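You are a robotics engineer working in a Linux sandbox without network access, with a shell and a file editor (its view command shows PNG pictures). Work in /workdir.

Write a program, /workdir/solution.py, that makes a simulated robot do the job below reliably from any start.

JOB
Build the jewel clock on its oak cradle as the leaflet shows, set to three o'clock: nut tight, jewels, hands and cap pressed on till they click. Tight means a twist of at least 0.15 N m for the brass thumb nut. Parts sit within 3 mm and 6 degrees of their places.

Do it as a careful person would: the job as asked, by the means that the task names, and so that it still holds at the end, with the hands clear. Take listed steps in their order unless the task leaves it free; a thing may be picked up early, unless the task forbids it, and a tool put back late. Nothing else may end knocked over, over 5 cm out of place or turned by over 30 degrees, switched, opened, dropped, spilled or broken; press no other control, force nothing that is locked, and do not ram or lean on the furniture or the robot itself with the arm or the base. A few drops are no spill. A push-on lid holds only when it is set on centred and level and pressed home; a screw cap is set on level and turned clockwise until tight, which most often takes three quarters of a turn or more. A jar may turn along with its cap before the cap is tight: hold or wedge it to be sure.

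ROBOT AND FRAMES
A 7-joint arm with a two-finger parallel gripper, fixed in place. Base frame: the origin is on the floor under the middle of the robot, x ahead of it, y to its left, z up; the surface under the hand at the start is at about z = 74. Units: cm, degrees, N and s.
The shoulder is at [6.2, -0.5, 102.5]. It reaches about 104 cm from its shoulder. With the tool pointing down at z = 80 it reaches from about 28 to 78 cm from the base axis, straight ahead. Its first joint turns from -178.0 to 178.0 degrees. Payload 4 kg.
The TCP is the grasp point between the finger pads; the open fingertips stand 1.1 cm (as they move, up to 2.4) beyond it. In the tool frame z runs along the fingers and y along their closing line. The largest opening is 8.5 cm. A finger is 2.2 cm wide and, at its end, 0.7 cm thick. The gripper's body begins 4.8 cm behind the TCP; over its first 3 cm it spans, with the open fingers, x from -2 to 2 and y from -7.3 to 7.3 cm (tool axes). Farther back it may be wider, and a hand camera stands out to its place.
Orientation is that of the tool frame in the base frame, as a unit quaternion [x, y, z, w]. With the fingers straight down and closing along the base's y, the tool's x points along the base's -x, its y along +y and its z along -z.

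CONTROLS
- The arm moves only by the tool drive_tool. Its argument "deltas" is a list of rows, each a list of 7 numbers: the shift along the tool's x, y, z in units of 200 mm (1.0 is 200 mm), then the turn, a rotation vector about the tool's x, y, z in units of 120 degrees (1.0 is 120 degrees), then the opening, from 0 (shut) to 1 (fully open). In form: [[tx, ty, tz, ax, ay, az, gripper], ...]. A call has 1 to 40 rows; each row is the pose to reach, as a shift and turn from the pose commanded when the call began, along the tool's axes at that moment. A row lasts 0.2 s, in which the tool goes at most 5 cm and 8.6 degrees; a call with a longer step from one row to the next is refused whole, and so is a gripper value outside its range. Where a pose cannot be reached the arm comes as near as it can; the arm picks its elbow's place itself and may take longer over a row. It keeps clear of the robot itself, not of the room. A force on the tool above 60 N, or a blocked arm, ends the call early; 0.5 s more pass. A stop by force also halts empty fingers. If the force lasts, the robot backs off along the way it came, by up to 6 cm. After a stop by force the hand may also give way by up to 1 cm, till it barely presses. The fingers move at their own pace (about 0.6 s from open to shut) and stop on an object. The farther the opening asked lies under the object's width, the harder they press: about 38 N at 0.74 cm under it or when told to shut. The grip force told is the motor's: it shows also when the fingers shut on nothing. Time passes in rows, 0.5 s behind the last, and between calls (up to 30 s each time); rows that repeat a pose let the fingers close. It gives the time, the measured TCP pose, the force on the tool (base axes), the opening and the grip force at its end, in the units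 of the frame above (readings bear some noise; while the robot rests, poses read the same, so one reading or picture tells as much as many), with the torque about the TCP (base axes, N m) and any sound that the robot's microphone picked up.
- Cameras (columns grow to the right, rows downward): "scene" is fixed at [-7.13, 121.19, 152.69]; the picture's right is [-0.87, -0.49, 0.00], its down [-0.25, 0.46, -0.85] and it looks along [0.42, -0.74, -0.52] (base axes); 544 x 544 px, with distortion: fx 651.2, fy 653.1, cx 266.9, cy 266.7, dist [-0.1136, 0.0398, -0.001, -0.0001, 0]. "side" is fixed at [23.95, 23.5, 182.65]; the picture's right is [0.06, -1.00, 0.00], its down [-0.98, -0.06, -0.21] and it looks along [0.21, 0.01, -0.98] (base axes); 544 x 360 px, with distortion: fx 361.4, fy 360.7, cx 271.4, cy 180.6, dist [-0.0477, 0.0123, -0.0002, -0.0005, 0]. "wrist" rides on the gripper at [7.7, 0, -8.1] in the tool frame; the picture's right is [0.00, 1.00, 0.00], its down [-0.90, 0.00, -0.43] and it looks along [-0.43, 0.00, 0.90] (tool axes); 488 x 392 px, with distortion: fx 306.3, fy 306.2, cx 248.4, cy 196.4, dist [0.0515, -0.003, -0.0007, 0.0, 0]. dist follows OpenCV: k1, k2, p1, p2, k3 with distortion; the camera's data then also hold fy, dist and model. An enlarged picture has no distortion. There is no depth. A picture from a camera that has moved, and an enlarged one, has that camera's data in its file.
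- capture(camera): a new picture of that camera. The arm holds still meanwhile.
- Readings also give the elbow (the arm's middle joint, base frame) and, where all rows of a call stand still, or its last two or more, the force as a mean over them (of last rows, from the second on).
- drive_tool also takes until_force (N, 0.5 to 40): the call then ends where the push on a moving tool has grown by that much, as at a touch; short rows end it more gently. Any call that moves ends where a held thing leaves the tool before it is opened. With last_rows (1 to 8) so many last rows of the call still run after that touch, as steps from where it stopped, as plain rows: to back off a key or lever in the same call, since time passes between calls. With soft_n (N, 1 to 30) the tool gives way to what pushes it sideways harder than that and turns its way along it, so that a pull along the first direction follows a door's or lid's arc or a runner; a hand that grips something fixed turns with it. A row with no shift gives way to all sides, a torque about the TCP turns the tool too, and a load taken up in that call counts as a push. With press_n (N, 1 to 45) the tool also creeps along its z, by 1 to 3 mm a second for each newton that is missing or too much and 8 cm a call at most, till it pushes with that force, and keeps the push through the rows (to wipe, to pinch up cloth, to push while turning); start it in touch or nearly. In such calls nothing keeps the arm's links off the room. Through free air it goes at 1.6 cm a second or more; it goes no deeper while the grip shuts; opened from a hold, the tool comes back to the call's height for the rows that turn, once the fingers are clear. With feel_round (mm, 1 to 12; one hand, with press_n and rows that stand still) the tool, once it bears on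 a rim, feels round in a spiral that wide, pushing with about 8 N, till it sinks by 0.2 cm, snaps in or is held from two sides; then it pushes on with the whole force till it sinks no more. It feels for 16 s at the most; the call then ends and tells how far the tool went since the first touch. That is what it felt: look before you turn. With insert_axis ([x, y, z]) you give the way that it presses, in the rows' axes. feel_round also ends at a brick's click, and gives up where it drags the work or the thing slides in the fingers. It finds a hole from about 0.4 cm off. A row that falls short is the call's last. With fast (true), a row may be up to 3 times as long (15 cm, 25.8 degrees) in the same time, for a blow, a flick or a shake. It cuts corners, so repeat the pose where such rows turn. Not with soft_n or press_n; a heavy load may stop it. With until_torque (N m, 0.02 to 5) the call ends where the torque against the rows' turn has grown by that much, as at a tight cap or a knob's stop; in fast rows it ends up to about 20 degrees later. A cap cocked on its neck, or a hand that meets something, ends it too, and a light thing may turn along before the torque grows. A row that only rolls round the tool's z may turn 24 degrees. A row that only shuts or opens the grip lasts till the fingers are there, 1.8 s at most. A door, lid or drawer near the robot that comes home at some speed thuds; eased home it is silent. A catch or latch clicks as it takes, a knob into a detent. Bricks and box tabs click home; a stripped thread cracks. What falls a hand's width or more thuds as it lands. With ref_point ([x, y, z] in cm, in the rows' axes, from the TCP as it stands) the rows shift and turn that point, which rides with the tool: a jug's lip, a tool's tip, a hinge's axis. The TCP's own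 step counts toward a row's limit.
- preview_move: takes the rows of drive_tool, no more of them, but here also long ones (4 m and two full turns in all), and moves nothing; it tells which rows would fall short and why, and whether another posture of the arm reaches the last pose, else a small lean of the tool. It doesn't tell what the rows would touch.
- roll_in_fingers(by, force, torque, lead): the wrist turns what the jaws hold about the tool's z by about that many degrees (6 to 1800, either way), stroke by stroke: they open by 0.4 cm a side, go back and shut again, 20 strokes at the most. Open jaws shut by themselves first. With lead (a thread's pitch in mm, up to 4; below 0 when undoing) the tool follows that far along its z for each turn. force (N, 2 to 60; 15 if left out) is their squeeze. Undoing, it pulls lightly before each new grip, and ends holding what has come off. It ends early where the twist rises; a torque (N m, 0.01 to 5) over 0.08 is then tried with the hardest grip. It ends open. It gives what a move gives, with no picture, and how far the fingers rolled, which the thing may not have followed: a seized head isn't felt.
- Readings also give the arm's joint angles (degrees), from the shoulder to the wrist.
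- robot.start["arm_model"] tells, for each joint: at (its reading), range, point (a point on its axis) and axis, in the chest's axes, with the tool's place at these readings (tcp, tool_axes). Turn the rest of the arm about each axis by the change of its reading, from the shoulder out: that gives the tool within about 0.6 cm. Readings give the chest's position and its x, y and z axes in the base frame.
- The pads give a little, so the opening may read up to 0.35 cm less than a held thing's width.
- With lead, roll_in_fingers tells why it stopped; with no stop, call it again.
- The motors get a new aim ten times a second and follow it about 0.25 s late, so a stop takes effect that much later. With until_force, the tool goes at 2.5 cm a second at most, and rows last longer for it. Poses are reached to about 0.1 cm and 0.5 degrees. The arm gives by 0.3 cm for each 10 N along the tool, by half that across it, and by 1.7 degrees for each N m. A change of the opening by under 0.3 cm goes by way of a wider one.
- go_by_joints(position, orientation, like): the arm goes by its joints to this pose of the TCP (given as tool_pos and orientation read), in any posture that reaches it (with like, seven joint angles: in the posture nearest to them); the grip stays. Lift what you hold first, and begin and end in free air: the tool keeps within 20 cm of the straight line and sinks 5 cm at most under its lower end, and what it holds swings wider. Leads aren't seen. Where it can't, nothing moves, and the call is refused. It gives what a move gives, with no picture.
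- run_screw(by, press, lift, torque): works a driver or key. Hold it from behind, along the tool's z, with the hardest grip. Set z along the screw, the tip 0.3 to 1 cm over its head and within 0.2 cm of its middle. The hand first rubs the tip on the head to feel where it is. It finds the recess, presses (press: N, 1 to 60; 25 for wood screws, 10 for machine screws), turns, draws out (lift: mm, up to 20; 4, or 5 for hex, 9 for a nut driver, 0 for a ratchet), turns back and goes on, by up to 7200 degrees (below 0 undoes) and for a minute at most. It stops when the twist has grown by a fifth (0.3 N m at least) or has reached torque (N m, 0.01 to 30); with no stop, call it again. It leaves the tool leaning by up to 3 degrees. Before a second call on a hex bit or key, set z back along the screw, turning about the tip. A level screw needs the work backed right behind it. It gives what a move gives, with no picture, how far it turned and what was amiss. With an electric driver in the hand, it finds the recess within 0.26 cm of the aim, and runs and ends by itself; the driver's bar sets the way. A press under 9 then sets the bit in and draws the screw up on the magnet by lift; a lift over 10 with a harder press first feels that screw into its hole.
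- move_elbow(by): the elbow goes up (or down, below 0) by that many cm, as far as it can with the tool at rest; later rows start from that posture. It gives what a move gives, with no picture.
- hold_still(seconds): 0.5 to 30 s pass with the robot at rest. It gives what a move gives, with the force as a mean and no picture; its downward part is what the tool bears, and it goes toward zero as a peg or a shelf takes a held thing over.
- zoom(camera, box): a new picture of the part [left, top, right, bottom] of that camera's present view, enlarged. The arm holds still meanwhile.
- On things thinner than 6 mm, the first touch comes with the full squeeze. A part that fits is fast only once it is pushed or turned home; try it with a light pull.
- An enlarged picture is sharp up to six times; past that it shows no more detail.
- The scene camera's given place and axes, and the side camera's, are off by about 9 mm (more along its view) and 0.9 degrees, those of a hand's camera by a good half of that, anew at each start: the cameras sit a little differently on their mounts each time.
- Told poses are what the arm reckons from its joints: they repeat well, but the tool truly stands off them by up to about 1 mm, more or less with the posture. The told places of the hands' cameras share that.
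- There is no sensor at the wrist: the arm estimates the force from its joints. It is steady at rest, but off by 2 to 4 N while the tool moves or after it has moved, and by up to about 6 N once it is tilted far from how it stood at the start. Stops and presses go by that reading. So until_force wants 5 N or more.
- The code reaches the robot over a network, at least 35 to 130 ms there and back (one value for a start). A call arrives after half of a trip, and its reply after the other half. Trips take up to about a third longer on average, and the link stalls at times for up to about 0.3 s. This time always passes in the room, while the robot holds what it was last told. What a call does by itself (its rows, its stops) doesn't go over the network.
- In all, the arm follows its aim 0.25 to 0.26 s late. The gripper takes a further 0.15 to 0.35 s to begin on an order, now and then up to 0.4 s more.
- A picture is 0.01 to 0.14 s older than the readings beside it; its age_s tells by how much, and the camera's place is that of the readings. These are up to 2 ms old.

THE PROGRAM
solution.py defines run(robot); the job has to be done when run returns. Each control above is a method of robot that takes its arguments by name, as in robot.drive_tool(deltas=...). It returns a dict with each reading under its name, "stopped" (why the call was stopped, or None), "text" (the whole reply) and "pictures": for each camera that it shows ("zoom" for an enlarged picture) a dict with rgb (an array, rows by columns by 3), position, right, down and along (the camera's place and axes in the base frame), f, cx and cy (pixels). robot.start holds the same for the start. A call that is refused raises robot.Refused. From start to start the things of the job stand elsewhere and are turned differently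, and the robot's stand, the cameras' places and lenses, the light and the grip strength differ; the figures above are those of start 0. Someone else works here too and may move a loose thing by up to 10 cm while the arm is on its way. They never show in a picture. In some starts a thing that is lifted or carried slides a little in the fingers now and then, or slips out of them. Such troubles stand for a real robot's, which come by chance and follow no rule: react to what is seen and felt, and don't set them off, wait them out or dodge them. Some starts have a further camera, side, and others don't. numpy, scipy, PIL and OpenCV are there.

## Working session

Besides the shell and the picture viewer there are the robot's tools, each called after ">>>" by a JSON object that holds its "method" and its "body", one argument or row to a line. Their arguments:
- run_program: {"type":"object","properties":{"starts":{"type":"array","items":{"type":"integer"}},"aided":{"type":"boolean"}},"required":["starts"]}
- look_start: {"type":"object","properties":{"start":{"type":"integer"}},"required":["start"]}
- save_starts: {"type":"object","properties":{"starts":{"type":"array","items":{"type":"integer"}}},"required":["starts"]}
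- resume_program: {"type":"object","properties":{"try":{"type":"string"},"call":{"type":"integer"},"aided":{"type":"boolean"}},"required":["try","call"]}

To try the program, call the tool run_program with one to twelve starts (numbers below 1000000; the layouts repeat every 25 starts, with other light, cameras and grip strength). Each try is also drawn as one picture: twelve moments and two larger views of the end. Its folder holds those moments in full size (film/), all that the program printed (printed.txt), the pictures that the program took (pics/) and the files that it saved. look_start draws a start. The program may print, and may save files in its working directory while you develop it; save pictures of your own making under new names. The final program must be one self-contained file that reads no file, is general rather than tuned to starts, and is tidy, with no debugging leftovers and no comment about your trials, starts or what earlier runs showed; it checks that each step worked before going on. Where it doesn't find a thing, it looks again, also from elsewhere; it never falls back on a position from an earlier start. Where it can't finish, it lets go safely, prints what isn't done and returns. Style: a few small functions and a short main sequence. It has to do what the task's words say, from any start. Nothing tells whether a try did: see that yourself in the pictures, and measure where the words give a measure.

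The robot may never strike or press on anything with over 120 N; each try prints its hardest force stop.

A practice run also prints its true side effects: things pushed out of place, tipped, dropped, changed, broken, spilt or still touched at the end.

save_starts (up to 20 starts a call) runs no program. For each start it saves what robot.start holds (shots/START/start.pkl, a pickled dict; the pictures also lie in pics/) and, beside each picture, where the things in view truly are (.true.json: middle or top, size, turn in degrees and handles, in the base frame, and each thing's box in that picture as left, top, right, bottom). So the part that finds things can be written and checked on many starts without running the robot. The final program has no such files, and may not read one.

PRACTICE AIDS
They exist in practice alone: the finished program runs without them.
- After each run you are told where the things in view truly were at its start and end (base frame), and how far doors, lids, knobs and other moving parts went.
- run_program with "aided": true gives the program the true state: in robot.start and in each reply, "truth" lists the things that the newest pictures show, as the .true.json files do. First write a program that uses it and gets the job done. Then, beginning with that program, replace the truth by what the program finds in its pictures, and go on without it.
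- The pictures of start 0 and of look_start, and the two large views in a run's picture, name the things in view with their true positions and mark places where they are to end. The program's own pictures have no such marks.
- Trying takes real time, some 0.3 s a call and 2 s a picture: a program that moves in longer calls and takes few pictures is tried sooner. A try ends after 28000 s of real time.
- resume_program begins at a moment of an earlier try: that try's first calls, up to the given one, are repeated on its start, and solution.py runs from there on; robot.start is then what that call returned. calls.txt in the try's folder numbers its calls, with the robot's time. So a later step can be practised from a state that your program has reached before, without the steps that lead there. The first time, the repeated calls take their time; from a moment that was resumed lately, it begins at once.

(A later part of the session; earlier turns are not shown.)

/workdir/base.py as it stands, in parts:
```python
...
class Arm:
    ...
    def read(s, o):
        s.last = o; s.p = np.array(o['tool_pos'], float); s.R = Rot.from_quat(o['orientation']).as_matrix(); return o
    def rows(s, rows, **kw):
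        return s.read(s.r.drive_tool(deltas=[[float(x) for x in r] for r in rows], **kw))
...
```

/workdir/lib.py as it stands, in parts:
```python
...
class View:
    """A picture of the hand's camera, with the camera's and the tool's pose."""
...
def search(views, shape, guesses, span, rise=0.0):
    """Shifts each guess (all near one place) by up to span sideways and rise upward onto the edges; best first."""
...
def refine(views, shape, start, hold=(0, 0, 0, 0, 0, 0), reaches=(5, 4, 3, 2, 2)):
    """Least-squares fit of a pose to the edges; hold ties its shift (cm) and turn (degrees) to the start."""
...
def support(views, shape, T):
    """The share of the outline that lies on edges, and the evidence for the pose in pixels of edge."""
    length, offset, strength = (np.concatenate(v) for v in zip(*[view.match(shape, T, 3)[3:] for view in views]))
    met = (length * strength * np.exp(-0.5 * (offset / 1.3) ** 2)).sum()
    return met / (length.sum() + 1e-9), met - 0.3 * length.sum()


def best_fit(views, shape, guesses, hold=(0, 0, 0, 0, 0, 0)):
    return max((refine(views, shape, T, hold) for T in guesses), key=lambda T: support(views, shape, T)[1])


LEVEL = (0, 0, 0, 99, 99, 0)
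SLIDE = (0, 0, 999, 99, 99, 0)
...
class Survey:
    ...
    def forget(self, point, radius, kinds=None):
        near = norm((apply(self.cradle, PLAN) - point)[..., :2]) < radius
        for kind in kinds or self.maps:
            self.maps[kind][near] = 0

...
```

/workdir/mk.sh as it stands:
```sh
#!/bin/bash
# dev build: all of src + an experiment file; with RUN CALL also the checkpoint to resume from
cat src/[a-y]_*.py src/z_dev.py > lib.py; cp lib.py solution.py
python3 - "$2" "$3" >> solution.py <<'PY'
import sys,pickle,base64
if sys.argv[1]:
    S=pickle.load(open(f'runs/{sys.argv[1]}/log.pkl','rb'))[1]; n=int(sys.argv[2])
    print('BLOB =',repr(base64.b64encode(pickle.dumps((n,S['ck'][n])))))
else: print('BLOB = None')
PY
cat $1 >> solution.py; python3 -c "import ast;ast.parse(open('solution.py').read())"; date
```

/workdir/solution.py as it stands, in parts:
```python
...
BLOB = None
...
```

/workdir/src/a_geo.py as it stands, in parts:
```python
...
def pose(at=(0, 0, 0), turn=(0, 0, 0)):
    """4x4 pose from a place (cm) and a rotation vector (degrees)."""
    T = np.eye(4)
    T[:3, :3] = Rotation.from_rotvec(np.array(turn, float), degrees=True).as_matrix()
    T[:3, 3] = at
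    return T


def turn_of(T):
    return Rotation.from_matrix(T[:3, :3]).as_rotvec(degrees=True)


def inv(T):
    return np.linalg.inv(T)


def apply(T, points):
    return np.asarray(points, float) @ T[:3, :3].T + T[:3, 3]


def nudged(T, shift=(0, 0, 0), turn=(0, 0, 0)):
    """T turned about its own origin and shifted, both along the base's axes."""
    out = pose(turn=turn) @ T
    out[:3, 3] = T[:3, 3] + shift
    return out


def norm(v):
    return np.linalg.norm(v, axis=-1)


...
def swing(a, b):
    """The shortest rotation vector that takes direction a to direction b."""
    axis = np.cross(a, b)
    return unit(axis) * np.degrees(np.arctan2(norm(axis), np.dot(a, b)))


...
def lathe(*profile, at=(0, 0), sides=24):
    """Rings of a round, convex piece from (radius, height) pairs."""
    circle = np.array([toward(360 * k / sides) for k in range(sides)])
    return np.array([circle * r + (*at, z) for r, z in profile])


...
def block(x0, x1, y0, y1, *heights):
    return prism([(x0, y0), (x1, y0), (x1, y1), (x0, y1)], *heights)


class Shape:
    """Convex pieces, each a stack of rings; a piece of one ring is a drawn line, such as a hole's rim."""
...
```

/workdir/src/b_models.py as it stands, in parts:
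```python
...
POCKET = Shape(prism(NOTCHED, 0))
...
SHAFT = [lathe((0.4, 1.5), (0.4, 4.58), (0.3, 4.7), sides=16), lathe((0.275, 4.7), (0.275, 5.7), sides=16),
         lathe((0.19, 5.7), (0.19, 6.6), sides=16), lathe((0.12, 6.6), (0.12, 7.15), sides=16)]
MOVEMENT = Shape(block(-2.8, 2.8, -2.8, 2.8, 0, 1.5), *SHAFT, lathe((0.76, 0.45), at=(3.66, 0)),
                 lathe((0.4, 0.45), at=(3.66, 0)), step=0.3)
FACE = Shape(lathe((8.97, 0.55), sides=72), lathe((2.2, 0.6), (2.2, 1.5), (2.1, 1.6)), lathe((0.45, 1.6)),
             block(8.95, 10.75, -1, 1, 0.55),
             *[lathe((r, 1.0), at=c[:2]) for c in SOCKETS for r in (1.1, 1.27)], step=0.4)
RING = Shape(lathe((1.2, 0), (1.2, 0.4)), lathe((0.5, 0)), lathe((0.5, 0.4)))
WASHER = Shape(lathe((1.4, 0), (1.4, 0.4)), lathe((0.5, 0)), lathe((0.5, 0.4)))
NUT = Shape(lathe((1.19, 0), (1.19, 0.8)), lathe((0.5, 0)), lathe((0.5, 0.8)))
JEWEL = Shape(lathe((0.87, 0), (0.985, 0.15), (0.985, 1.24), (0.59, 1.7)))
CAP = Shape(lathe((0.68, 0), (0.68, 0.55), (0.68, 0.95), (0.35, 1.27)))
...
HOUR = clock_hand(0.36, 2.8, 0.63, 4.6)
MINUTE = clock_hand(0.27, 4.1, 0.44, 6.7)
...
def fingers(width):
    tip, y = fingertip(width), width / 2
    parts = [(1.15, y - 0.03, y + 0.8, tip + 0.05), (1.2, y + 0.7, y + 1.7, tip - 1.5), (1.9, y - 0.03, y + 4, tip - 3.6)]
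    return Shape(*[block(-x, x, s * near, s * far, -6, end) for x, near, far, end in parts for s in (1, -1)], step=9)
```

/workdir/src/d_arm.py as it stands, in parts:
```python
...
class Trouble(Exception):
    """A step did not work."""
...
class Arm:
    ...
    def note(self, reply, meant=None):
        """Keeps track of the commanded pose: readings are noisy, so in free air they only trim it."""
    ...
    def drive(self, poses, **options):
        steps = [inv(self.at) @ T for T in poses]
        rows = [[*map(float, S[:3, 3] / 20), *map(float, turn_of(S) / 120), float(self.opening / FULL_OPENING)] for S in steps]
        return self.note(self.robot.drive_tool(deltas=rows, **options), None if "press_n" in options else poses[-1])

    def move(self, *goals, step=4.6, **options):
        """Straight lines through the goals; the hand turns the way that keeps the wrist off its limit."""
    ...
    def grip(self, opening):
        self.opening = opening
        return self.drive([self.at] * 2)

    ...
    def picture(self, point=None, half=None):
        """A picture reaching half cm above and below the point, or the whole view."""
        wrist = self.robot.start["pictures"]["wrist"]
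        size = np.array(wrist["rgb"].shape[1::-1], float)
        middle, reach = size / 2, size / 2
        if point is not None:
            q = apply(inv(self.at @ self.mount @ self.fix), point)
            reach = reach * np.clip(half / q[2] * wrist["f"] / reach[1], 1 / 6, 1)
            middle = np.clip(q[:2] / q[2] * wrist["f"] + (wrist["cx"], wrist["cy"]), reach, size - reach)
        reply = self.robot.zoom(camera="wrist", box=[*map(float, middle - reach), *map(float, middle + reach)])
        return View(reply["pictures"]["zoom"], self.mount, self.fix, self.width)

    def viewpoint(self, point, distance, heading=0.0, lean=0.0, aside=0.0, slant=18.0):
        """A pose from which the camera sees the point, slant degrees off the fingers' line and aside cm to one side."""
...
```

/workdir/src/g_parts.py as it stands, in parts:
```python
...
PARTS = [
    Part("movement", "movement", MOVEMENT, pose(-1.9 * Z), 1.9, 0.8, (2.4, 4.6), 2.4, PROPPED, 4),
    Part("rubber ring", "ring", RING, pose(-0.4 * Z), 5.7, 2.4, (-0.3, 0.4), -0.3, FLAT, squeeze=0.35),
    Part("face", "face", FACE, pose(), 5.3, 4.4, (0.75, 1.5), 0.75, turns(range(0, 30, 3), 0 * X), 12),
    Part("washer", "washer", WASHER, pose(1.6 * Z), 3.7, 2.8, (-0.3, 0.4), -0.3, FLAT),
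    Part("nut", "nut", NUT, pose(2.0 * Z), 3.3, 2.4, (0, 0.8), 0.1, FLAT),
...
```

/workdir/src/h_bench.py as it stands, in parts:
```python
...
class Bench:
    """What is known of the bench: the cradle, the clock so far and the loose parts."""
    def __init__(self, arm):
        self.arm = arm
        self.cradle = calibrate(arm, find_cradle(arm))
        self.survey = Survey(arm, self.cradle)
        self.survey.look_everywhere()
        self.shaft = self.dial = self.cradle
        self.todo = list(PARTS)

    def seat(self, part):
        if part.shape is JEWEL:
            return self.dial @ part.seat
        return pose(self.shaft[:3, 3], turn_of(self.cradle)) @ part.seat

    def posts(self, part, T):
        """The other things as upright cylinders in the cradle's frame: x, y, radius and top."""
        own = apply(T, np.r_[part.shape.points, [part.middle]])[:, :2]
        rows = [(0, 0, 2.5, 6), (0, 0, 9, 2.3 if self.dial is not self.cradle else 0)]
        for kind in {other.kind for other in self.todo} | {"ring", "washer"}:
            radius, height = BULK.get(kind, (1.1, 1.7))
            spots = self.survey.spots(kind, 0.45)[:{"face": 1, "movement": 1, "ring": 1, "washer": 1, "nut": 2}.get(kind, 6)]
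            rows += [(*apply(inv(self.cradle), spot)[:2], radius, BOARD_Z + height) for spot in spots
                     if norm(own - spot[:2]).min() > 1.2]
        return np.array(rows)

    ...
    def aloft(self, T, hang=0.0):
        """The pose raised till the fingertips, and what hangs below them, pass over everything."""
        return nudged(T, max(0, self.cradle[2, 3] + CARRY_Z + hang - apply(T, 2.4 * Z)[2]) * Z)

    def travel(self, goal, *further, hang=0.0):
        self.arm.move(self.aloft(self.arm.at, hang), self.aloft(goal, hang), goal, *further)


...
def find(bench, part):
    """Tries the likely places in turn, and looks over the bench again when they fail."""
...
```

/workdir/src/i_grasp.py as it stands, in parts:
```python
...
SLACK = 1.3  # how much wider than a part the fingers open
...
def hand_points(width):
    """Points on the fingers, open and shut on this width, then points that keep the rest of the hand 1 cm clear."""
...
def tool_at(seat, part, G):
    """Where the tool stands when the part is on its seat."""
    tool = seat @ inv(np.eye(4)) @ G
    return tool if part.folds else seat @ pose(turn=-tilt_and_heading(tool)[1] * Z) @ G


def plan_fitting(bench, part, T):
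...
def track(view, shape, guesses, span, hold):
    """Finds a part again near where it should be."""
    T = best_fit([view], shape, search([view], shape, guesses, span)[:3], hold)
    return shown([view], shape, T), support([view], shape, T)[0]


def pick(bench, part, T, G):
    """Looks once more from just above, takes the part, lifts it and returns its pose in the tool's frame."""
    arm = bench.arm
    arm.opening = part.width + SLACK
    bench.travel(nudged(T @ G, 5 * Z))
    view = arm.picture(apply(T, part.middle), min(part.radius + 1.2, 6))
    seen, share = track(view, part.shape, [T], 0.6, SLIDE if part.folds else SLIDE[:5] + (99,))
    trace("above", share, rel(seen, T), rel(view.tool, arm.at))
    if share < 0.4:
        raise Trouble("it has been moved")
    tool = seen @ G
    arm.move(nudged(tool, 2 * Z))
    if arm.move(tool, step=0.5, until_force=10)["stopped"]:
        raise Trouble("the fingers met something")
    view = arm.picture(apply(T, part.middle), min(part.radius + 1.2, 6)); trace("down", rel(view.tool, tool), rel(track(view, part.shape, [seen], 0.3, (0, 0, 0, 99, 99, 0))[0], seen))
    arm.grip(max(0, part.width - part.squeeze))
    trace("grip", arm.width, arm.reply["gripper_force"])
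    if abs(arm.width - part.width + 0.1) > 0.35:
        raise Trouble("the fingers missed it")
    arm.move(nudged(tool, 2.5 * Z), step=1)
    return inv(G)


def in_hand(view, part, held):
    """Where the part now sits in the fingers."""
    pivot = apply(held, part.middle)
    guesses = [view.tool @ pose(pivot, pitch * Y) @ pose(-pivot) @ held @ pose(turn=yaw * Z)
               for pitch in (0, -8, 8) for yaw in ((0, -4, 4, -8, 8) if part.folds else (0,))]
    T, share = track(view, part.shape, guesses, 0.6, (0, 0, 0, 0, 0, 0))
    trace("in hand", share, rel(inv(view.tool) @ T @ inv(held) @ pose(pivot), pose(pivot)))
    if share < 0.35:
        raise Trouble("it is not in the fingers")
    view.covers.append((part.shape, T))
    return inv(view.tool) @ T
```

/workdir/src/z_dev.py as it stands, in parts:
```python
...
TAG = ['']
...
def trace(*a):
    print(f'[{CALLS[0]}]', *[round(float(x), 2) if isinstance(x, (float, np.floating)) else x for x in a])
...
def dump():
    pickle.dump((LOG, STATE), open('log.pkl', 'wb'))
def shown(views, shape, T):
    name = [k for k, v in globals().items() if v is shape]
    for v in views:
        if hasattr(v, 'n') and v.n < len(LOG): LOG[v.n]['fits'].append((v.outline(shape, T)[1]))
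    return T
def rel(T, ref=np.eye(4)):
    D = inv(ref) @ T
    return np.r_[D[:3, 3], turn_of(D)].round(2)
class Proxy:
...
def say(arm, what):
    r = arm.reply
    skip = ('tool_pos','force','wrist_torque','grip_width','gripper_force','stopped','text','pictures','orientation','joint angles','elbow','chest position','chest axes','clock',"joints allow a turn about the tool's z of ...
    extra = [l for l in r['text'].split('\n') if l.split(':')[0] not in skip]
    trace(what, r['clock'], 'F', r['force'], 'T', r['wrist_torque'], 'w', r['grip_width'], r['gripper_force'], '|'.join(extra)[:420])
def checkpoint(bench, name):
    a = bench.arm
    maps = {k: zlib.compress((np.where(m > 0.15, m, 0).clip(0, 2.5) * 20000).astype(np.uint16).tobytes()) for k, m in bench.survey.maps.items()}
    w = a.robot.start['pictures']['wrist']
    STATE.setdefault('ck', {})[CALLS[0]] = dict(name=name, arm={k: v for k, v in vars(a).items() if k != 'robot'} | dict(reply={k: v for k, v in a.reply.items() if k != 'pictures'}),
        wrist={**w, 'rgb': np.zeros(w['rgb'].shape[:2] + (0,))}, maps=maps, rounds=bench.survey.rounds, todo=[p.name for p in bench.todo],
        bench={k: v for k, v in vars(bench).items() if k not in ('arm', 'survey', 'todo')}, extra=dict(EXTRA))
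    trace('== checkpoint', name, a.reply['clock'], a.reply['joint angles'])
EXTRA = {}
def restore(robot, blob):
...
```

```bash
cd /workdir && python3 - <<'E'
import re
def sub(f,a,b,n=1):
    s=open(f).read(); assert a in s,(f,a); open(f,'w').write(s.replace(a,b,n))
sub('src/d_arm.py','''        return self.note(self.robot.drive_tool(deltas=rows, **options), None if "press_n" in options else poses[-1])
''','''        reply = self.robot.drive_tool(deltas=rows, **options)
        if not options and not reply["stopped"] and norm(reply["tool_pos"] - poses[-1][:3, 3]) > 0.2:
            reply = self.robot.drive_tool(deltas=[[0] * 6 + rows[-1][6:]])  # lets the arm catch up
        return self.note(reply, None if "press_n" in options else poses[-1])
''')
sub('src/d_arm.py','''        return View(reply["pictures"]["zoom"], self.mount, self.fix, self.width)
''','''        view = View(reply["pictures"]["zoom"], self.mount, self.fix, self.width)
        if self.fix[0, 3]:  # once calibrated, a picture tells the tool's pose better than a reading does
            self.at, self.settled = nudged(self.at, 0.7 * (view.tool - self.at)[:3, 3], 0.4 * turn_of(view.tool @ inv(self.at))), 5
        return view
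''')
sub('src/h_bench.py','''        self.shaft = self.dial = self.cradle
''','''        self.clock = self.cradle
''')
sub('src/h_bench.py','''        if part.shape is JEWEL:
            return self.dial @ part.seat
        return pose(self.shaft[:3, 3], turn_of(self.cradle)) @ part.seat
''','''        return self.clock @ part.seat
''')
sub('src/h_bench.py','2.3 if self.dial is not self.cradle else 0','2.3 * (PARTS[2] not in self.todo)')
sub('src/b_models.py','''RING = Shape''','''SHAFT_IN_PLACE = [piece - 1.9 * Z for piece in SHAFT]
BARE_SHAFT = Shape(block(-2.8, 2.8, -2.8, 2.8, -0.45, -0.4), *SHAFT_IN_PLACE)
HUB = Shape(lathe((2.2, 0.6), (2.2, 1.5), (2.1, 1.6)), *SHAFT_IN_PLACE)
NUT_ON_HUB = Shape(lathe((2.2, 0.6), (2.2, 1.5), (2.1, 1.6)), lathe((1.19, 2), (1.19, 2.8)), *SHAFT_IN_PLACE[1:])
RING = Shape''')
sub('src/g_parts.py','squeeze=0.35','squeeze=0.2')
sub('src/i_grasp.py','''    view = arm.picture(apply(T, part.middle), min(part.radius + 1.2, 6)); trace("down", rel(view.tool, tool), rel(track(view, part.shape, [seen], 0.3, (0, 0, 0, 99, 99, 0))[0], seen))
''','''    view = arm.picture(apply(T, part.middle), min(part.radius + 1.2, 6))
    seen2 = track(view, part.shape, [seen], 0.3, SLIDE)[0]
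    trace("down", rel(view.tool, tool), rel(seen2, seen), 'dz', rel(refine([view], part.shape, seen2, LEVEL), seen2)[2])
    held = inv(view.tool) @ seen2
    held = nudged(held, -apply(held, part.middle)[1] * Y)
''')
sub('src/i_grasp.py','''    arm.move(nudged(tool, 2.5 * Z), step=1)
    return inv(G)''','''    arm.move(nudged(tool, 2.5 * Z), step=1)
    return held''')
s=open('src/i_grasp.py').read()
s=s[:s.index('def in_hand')]+'''def in_hand(view, part, held):
    """Where the part now sits in the fingers."""
    pivot = apply(held, part.middle)
    guesses = [view.tool @ pose(pivot, pitch * Y) @ pose(-pivot) @ held @ pose(turn=yaw * Z)
               for pitch in (0, -8, 8) for yaw in ((0, -4, 4, -8, 8) if part.folds else (0,))]
    F, free = track(view, part.shape, guesses, 0.6, (0, 0, 0, 0, 0, 0))
    T, share = track(view, part.shape, guesses[:5 if part.folds else 1], 0.6, (0, 0, 200, 8, 8, 0))
    trace("in hand", share, rel(inv(view.tool) @ T @ inv(held) @ pose(pivot), pose(pivot)), 'free', free, rel(inv(view.tool) @ F @ inv(held) @ pose(pivot), pose(pivot)))
    if share < 0.3:
        raise Trouble("it is not in the fingers")
    view.covers.append((part.shape, T))
    return inv(view.tool) @ T
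'''
open('src/i_grasp.py','w').write(s)
E
cat > x3.py <<'E'
LAND = {'movement': POCKET, 'ring': BARE_SHAFT, 'face': None, 'washer': HUB, 'nut': HUB, 'hand': NUT_ON_HUB, 'cap': NUT_ON_HUB}
def tool_for(bench, part, held):
    seat = bench.seat(part); tool = seat @ inv(held)
    if part.folds: return tool
    return nudged(bench.arm.at, turn=swing((bench.arm.at @ held)[:3, 2], Z)) 

def align(bench, part, held):
    arm = bench.arm
    seat = bench.seat(part)
    tool = tool_at(seat, part, inv(held)); spin = inv(seat) @ tool @ held
    up = part.entry + (1.8 if part.shape not in (MOVEMENT, FACE) else 0.8)
    bench.travel(nudged(tool, up * Z), hang=max(0, apply(tool, 2.4 * Z)[2] - seat[2, 3]))
    mark = LAND.get(part.kind, FACE)
    half = 6 if part.shape in (MOVEMENT, FACE) else 4
    view = arm.picture(apply(seat, (up - (part.shape is not FACE) * 1.5) * Z), half)
    held = in_hand(view, part, held)
    if mark:
        C, share = track(view, mark, [bench.clock], 0.5, SLIDE if mark in (POCKET, FACE) else SLIDE[:5] + (99,)); trace('mark', share, rel(C, bench.clock), 'dz', rel(refine([view], mark, C, LEVEL), C)[2])
        if share > 0.4: bench.clock = C
    seat = bench.seat(part)
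    if part.folds: return seat @ inv(held), held
    now = view.tool @ held
    level = nudged(now, (seat - now)[:3, 3], swing(now[:3, 2], Z))
    return level @ inv(held), held

def where(bench, part, held, what, half=None):
    arm = bench.arm; seat = bench.seat(part)
    view = arm.picture(apply(arm.at @ held, part.middle), half or min(part.radius + 1.5, 6))
    T = view.tool @ held; trace(what, 'depth', rel(T, seat)[:5])
    try: in_hand(view, part, held)
    except Trouble: pass
    return rel(T, seat)[2]

def check(bench, part, half=None):
    arm = bench.arm; seat = bench.seat(part)
    arm.move(bench.aloft(arm.at))
    views = []
    for aside in (-5, 5):
        arm.move(arm.viewpoint(seat[:3, 3], 24, aside=aside)); views.append(arm.picture(seat[:3, 3], min(part.radius + 2, 10)))
    shape = part.shape if part.shape is not MOVEMENT else BARE_SHAFT
    if part.shape is MOVEMENT: seat = bench.clock
    S = shown(views, shape, best_fit(views, shape, search(views, shape, [seat], 0.4, 1.0), LEVEL)); trace('seated', rel(S, seat), 'z', rel(S, bench.clock)[2], support(views, shape, S)[0])
    if part.shape in (MOVEMENT, FACE): bench.clock = nudged(bench.clock, (S - bench.clock)[:3, 3] * (1, 1, 0), turn_of(S @ inv(bench.clock)) * Z * (part.shape is FACE))
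    if part.shape is RING:
        C = best_fit(views, BARE_SHAFT, [bench.clock], SLIDE[:5] + (99,)); trace('shaft', rel(C, bench.clock)); bench.clock = C

def attempt(bench, part):
    arm = bench.arm; TAG[0] = part.name
    T = find(bench, part); G = plan_fitting(bench, part, T)
    if G is None:
        trace('SKIP', part.name); bench.survey.forget(apply(T, part.middle), 1.5, [part.kind] if part.kind != 'hand' else ['nut']); return
    held = pick(bench, part, T, G)
    bench.survey.forget(apply(T, part.middle), part.radius + 0.6 if part.kind != 'hand' else 1.5)
    tool, held = align(bench, part, held)
    EXTRA.update(held=held, tool=tool)
    checkpoint(bench, 'hover ' + part.name)
    low = apply(tool, hand_points(part.width)[0])[:, 2].min() - bench.seat(part)[2, 3]
    end = max(0, 0.12 - low) if part.shape in (RING, WASHER) else -0.3
    arm.move(nudged(tool, (part.entry + 0.3) * Z))
    arm.move(nudged(tool, end * Z), step=0.2, until_force=7); say(arm, 'in')
    depth = where(bench, part, held, 'in')
    checkpoint(bench, 'touch ' + part.name)
    if part.shape in (JEWEL, HOUR, MINUTE, CAP):
        for force in (12, 20, 30):
            arm.move(nudged(arm.at, -1.5 * Z), step=0.1, until_force=force); say(arm, f'press {force}')
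            where(bench, part, held, 'pressed')
            if 'click' in arm.reply['text']: break
    if part.shape is NUT:
        for k in range(3):
            arm.note(arm.robot.roll_in_fingers(by=900, force=20, torque=0.2, lead=1.0)); say(arm, 'roll'); trace(rel(arm.at, tool))
            arm.picture(bench.seat(part)[:3, 3], 3)
            if arm.reply['stopped'] or 'twist' in arm.reply['text']: break
    arm.grip(part.width + SLACK); say(arm, 'open')
    check(bench, part)

def run(robot):
    try:
        bench = restore(robot, BLOB) if BLOB else Bench(Arm(Proxy(robot)))
        checkpoint(bench, 'start')
        for part in PARTS[:8] + PARTS[-3:]:
            if part not in bench.todo: continue
            try: attempt(bench, part)
            except Trouble as e: trace('TROUBLE', e); bench.arm.grip(4)
            bench.todo.remove(part)
            checkpoint(bench, 'done ' + part.name)
    except Exception: traceback.print_exc()
    dump()
E
./mk.sh x3.py
```

```text
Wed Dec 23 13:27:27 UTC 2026
```

>>> {"method": "run_program", "body": {
  "starts": [0,10]
}}

```text
start 0: the program ran to its end; ended at 613 s after 327 calls; force stops 0; side effects: none; picture: runs/014_start0/film.png
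truly, at the start (base frame, cm): black clock movement middle [47.7, 58.7, 78.5], turned -95.0 degrees; red rubber ring middle [43.0, 44.0, 76.1], turned -90.0 degrees; cream clock face middle [62.9, 42.0, 75.7], turned 9.0 degrees; silver washer middle [43.0, 50.0, 76.1], turned -90.0 degrees; brass thumb nut middle [37.1, 55.9, 74.4], turned -55.0 degrees; red jewel middle [63.4, -15.9, 75.7], turned -130.0 degrees; orange jewel middle [47.7, -8.4, 75.7], turned -103.0 degrees; yellow jewel middle [37.0, 27.2, 74.8], turned -175.0 degrees; green jewel middle [69.9, -13.3, 75.7], turned -29.0 degrees; blue jewel middle [59.5, -15.9, 75.7], turned 106.0 degrees; purple jewel middle [41.3, 28.2, 75.7], turned -153.0 degrees; red jewel middle [55.0, -17.2, 75.7], turned 173.0 degrees; orange jewel middle [48.3, 0.4, 75.7], turned -13.0 degrees; yellow jewel middle [35.7, 16.4, 74.8], turned 34.0 degrees; green jewel middle [35.5, 22.2, 74.8], turned -125.0 degrees; blue jewel middle [35.8, -1.5, 74.8], turned 3.0 degrees
truly, at the end (base frame, cm): black clock movement middle [55.4, 19.6, 79.2], turned -90.0 degrees; red rubber ring middle [54.5, 19.6, 77.3], turned -114.0 degrees; cream clock face middle [55.4, 19.6, 78.3], turned -89.0 degrees; silver washer middle [54.5, 19.6, 79.3], turned -135.0 degrees; brass thumb nut middle [54.6, 19.6, 79.9], turned -41.0 degrees; red jewel middle [63.4, -15.9, 75.7], turned -130.0 degrees; orange jewel middle [47.7, -8.4, 75.7], turned -103.0 degrees; yellow jewel middle [58.1, 13.5, 78.9], turned -160.0 degrees; green jewel middle [69.9, -13.3, 75.7], turned -29.0 degrees; blue jewel middle [59.5, -15.9, 75.7], turned 106.0 degrees; purple jewel middle [41.3, 28.2, 75.7], turned -153.0 degrees; red jewel middle [61.6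, 19.7, 78.9], turned -153.0 degrees; orange jewel middle [60.7, 16.1, 78.9], turned 4.0 degrees; yellow jewel middle [35.7, 16.4, 74.8], turned 34.0 degrees; green jewel middle [35.5, 22.2, 74.8], turned -125.0 degrees; blue jewel middle [35.8, -1.5, 74.8], turned 3.0 degrees
n hand 0.52 [-0.33 -0.08 -0.    0.01  0.01 -0.2 ] free 0.56 [-0.31 -0.05  0.    5.01  3.76  0.1 ]
[290] open 566.4 F [0.0, 1.5, 1.3] T [0.15, 0.17, -0.03] w 2.89 0.1 mean force: [0.16, 0.81, 0.81]
[296] seated [ 0.02 -0.    0.04  0.   -0.    0.17] z 3.84 0.77
[296] == checkpoint done minute hand 570.8 [25.4, 34.1, -3.6, 76.0, 2.3, 70.3, -7.0]
[300] recognise cap 0.76 True [15.62 -1.11 -2.46  0.28 -0.16  2.89]
[300] hold 1.51 [  0.89 146.35   0.  ] [ -0.    -0.     2.6   52.1  172.29   0.  ]
[303] above 0.75 [ 0.07 -0.04  0.    0.    0.    0.  ] [-0.01  0.02  0.01  0.11  0.    0.03]
[306] down [ 0.01  0.09  0.03 -0.12  0.37  0.05] [ 0.06  0.02  0.   -0.    0.   12.08] dz 0.07
[307] grip 1.32 24.1
[311] in hand 0.75 [ 0.04  0.01  0.    0.02  0.02 -0.39] free 0.76 [ 0.06  0.01 -0.03  0.57  0.33 -0.04]
[311] mark 0.35 [0.01 0.01 0.   0.   0.   0.  ] dz 0.22
[311] == checkpoint hover cap 593.6 [23.8, 38.0, 3.0, 86.1, -2.1, 55.4, 1.8]
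[313] in 596.5 F [0.2, 2.0, 0.2] T [-0.25, 0.1, -0.11] w 1.32 24.1 stopped in row 6: the force on the tool changed by as much as was asked; the commanded pose now lies on the row's line, as far along as the tool got
[314] in depth [-0.01 -0.04  0.26  0.07 -0.01]
[314] in hand 0.73 [ 0.    0.01 -0.   -0.    0.07  0.14] free 0.76 [ 0.05  0.   -0.07  0.46  0.25 -0.02]
[314] == checkpoint touch cap 596.5 [23.8, 39.7, 2.9, 87.1, -2.1, 52.8, 1.8]
[315] press 12 598.9 F [1.4, -0.6, -0.8] T [0.07, 0.2, -0.06] w 1.32 24.1 heard: snap|stopped in row 8: the force on the tool changed by as much as was asked; the commanded pose now lies on the row's line, as far along as the tool got
[316] pressed depth [ 0.01 -0.05  0.12  0.32 -0.06]
[316] in hand 0.71 [ 0.    0.   -0.    0.06  0.06 -1.44] free 0.75 [ 0.05  0.   -0.08  0.42  0.   -0.01]
[317] press 20 602.8 F [-4.0, -2.4, 18.0] T [-0.12, 0.23, 0.09] w 1.32 23.8 
[318] pressed depth [ 0.14 -0.01 -0.2   0.21 -0.21]
[318] in hand 0.44 [-0.3   0.   -0.    0.04  0.15 -2.25] free 0.77 [-0.08  0.01 -0.36  0.19  0.06 -0.04]
[319] press 30 606.7 F [-10.4, -7.4, 40.9] T [0.06, 0.44, 0.0] w 1.35 24.7 
[320] pressed depth [ 0.21  0.03 -0.26  0.64 -0.27]
[320] in hand 0.42 [-0.37  0.   -0.01 -0.02  0.05  0.4 ] free 0.74 [-0.12  0.01 -0.41 -0.2  -0.31 -0.01]
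[321] open 609.1 F [0.1, 0.4, -2.0] T [0.14, 0.09, -0.14] w 2.65 0.0 mean force: [-0.15, 0.68, -2.18]|heard: pop
[327] seated [ 0.14  0.07  0.24  0.   -0.   -1.87] z 4.94 0.63
[327] == checkpoint done cap 613.3 [28.5, 33.5, 1.8, 75.1, -0.9, 71.9, -4.4]

start 10: the program ran to its end; ended at 472 s after 330 calls; force stops 0; side effects: none; picture: runs/014_start10/film.png
truly, at the start (base frame, cm): black clock movement middle [25.0, 46.8, 78.5], turned 89.0 degrees; red rubber ring middle [20.5, 54.4, 76.1], turned -45.0 degrees; cream clock face middle [31.0, 69.7, 75.7], turned 60.0 degrees; silver washer middle [16.3, 58.7, 76.1], turned -45.0 degrees; brass thumb nut middle [6.0, 73.4, 74.4], turned 101.0 degrees; red jewel middle [39.0, 31.7, 75.7], turned 145.0 degrees; orange jewel middle [42.1, 59.6, 75.7], turned 107.0 degrees; yellow jewel middle [31.0, 40.8, 75.7], turned 98.0 degrees; green jewel middle [62.3, 43.2, 75.7], turned 168.0 degrees; blue jewel middle [53.7, 15.5, 75.7], turned -169.0 degrees; purple jewel middle [55.9, 24.3, 75.7], turned 158.0 degrees; red jewel middle [51.1, 32.5, 75.7], turned -27.0 degrees; orange jewel middle [65.0, 33.7, 75.7], turned 2.0 degrees; yellow jewel middle [81.7, 28.1, 75.7], turned 56.0 degrees; green jewel middle [33.2, 50.1, 75.7], turned -143.0 degrees; blue jewel middle [66.1, 9.1, 75.7], turned -31.0 degrees
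truly, at the end (base frame, cm): black clock movement middle [46.6, 46.3, 79.1], turned -45.0 degrees; red rubber ring middle [46.1, 45.6, 77.3], turned -61.0 degrees; cream clock face middle [46.7, 46.3, 78.3], turned -45.0 degrees; silver washer middle [46.1, 45.7, 79.3], turned -77.0 degrees; brass thumb nut middle [46.1, 45.7, 80.3], turned 18.0 degrees; red jewel middle [39.0, 31.8, 75.7], turned 145.0 degrees; orange jewel middle [42.1, 59.6, 75.7], turned 107.0 degrees; yellow jewel middle [31.0, 40.8, 75.7], turned 98.0 degrees; green jewel middle [62.3, 43.2, 75.7], turned 168.0 degrees; blue jewel middle [53.7, 15.5, 75.7], turned -169.0 degrees; purple jewel middle [55.9, 24.3, 75.7], turned 158.0 degrees; red jewel middle [51.1, 50.7, 79.1], turned -73.0 degrees; orange jewel middle [52.9, 47.5, 78.9], turned 18.0 degrees; yellow jewel middle [52.9, 43.9, 78.9], turned 88.0 degrees; green jewel middle [33.2, 50.1, 75.7], turned -143.0 degrees; blue jewel middle [66.1, 9.1, 75.7], turned -31.0 degrees
-0.28 -0.01 -0.    0.01  0.01  8.  ] free 0.37 [-0.27  0.13 -0.17  3.24 11.44  6.63]
[293] open 428.5 F [-2.2, 1.4, 0.4] T [-0.32, -0.27, -0.04] w 2.87 0.1 mean force: [-2.14, 1.57, 0.41]
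[299] seated [ 0.13  0.04 -0.63  0.   -0.    0.69] z 3.17 0.49
[299] == checkpoint done minute hand 432.5 [50.3, 44.9, -7.9, 56.8, 6.0, 79.1, -8.4]
[304] recognise cap 0.8 True [ 10.47 -32.23  -2.53  -0.01  -0.14  11.24]
[304] hold 2.25 [  1.05 334.15  15.  ] [  0.14  -0.07   2.77 170.78 -39.19  22.48]
[306] above 0.72 [-0.02 -0.03  0.   -0.   -0.    0.  ] [ 0.01 -0.   -0.04 -0.02 -0.01  0.01]
[310] down [ 0.02  0.01  0.08 -0.07 -0.06  0.05] [-0.01  0.    0.   -0.   -0.   -4.32] dz 0.06
[311] grip 1.32 21.5
[314] in hand 0.64 [ 0.01 -0.05  0.    1.2   0.03 -4.43] free 0.66 [-0.02 -0.04  0.04  0.43  1.12  0.81]
[314] mark 0.5 [ 0.04  0.01  0.   -0.   -0.    0.  ] dz 0.25
[314] == checkpoint hover cap 452.0 [44.7, 40.0, -6.8, 84.7, 6.9, 40.6, -5.2]
[316] in 455.0 F [-0.6, -1.0, 2.5] T [-0.03, 0.19, -0.15] w 1.32 21.2 stopped in row 7: the force on the tool changed by as much as was asked; the commanded pose now lies on the row's line, as far along as the tool got
[317] in depth [ 0.08 -0.02  0.16  0.01 -0.23]
[317] in hand 0.7 [-0.    0.    0.   -0.1   0.12  0.46] free 0.76 [-0.05  0.    0.06 -1.41  0.76  7.79]
[317] == checkpoint touch cap 455.0 [44.8, 41.9, -6.4, 85.4, 7.2, 37.9, -5.5]
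[318] press 12 457.8 F [-0.5, -1.3, 2.0] T [0.03, 0.18, -0.04] w 1.32 21.1 heard: snap|stopped in row 10: the force on the tool changed by as much as was asked; the commanded pose now lies on the row's line, as far along as the tool got
[319] pressed depth [ 0.03  0.    0.06  0.01 -0.23]
[319] in hand 0.69 [-0.    0.01  0.    0.65  0.06 -2.26] free 0.73 [ -0.01   0.     0.01   3.28   0.37 -10.17]
[320] press 20 461.7 F [-3.0, -3.9, 18.6] T [-0.06, 0.06, 0.03] w 1.32 22.3 
[321] pressed depth [ 0.19 -0.   -0.26 -0.14 -0.77]
[321] in hand 0.6 [-0.19  0.01 -0.06  0.2   0.1  -0.71] free 0.73 [-0.02  0.01 -0.28  2.2  -0.21 -7.61]
[322] press 30 465.7 F [-6.1, -6.8, 33.6] T [-0.15, 0.17, 0.01] w 1.32 30.7 
[323] pressed depth [ 0.32  0.05 -0.68 -0.17 -1.27]
[323] in hand 0.33 [-0.69 -0.   -0.2  -0.12 -0.02  0.45] free 0.49 [-0.81  0.    0.26  0.15  2.36 -1.55]
[324] open 468.1 F [0.7, 0.3, 1.7] T [-0.26, 0.33, -0.11] w 2.67 0.0 mean force: [0.54, 0.13, 1.71]
[330] seated [-0.01  0.04 -0.05 -0.   -0.   -0.83] z 4.65 0.69
[330] == checkpoint done cap 472.3 [50.5, 44.6, -7.5, 55.6, 5.8, 80.3, -8.0]
```

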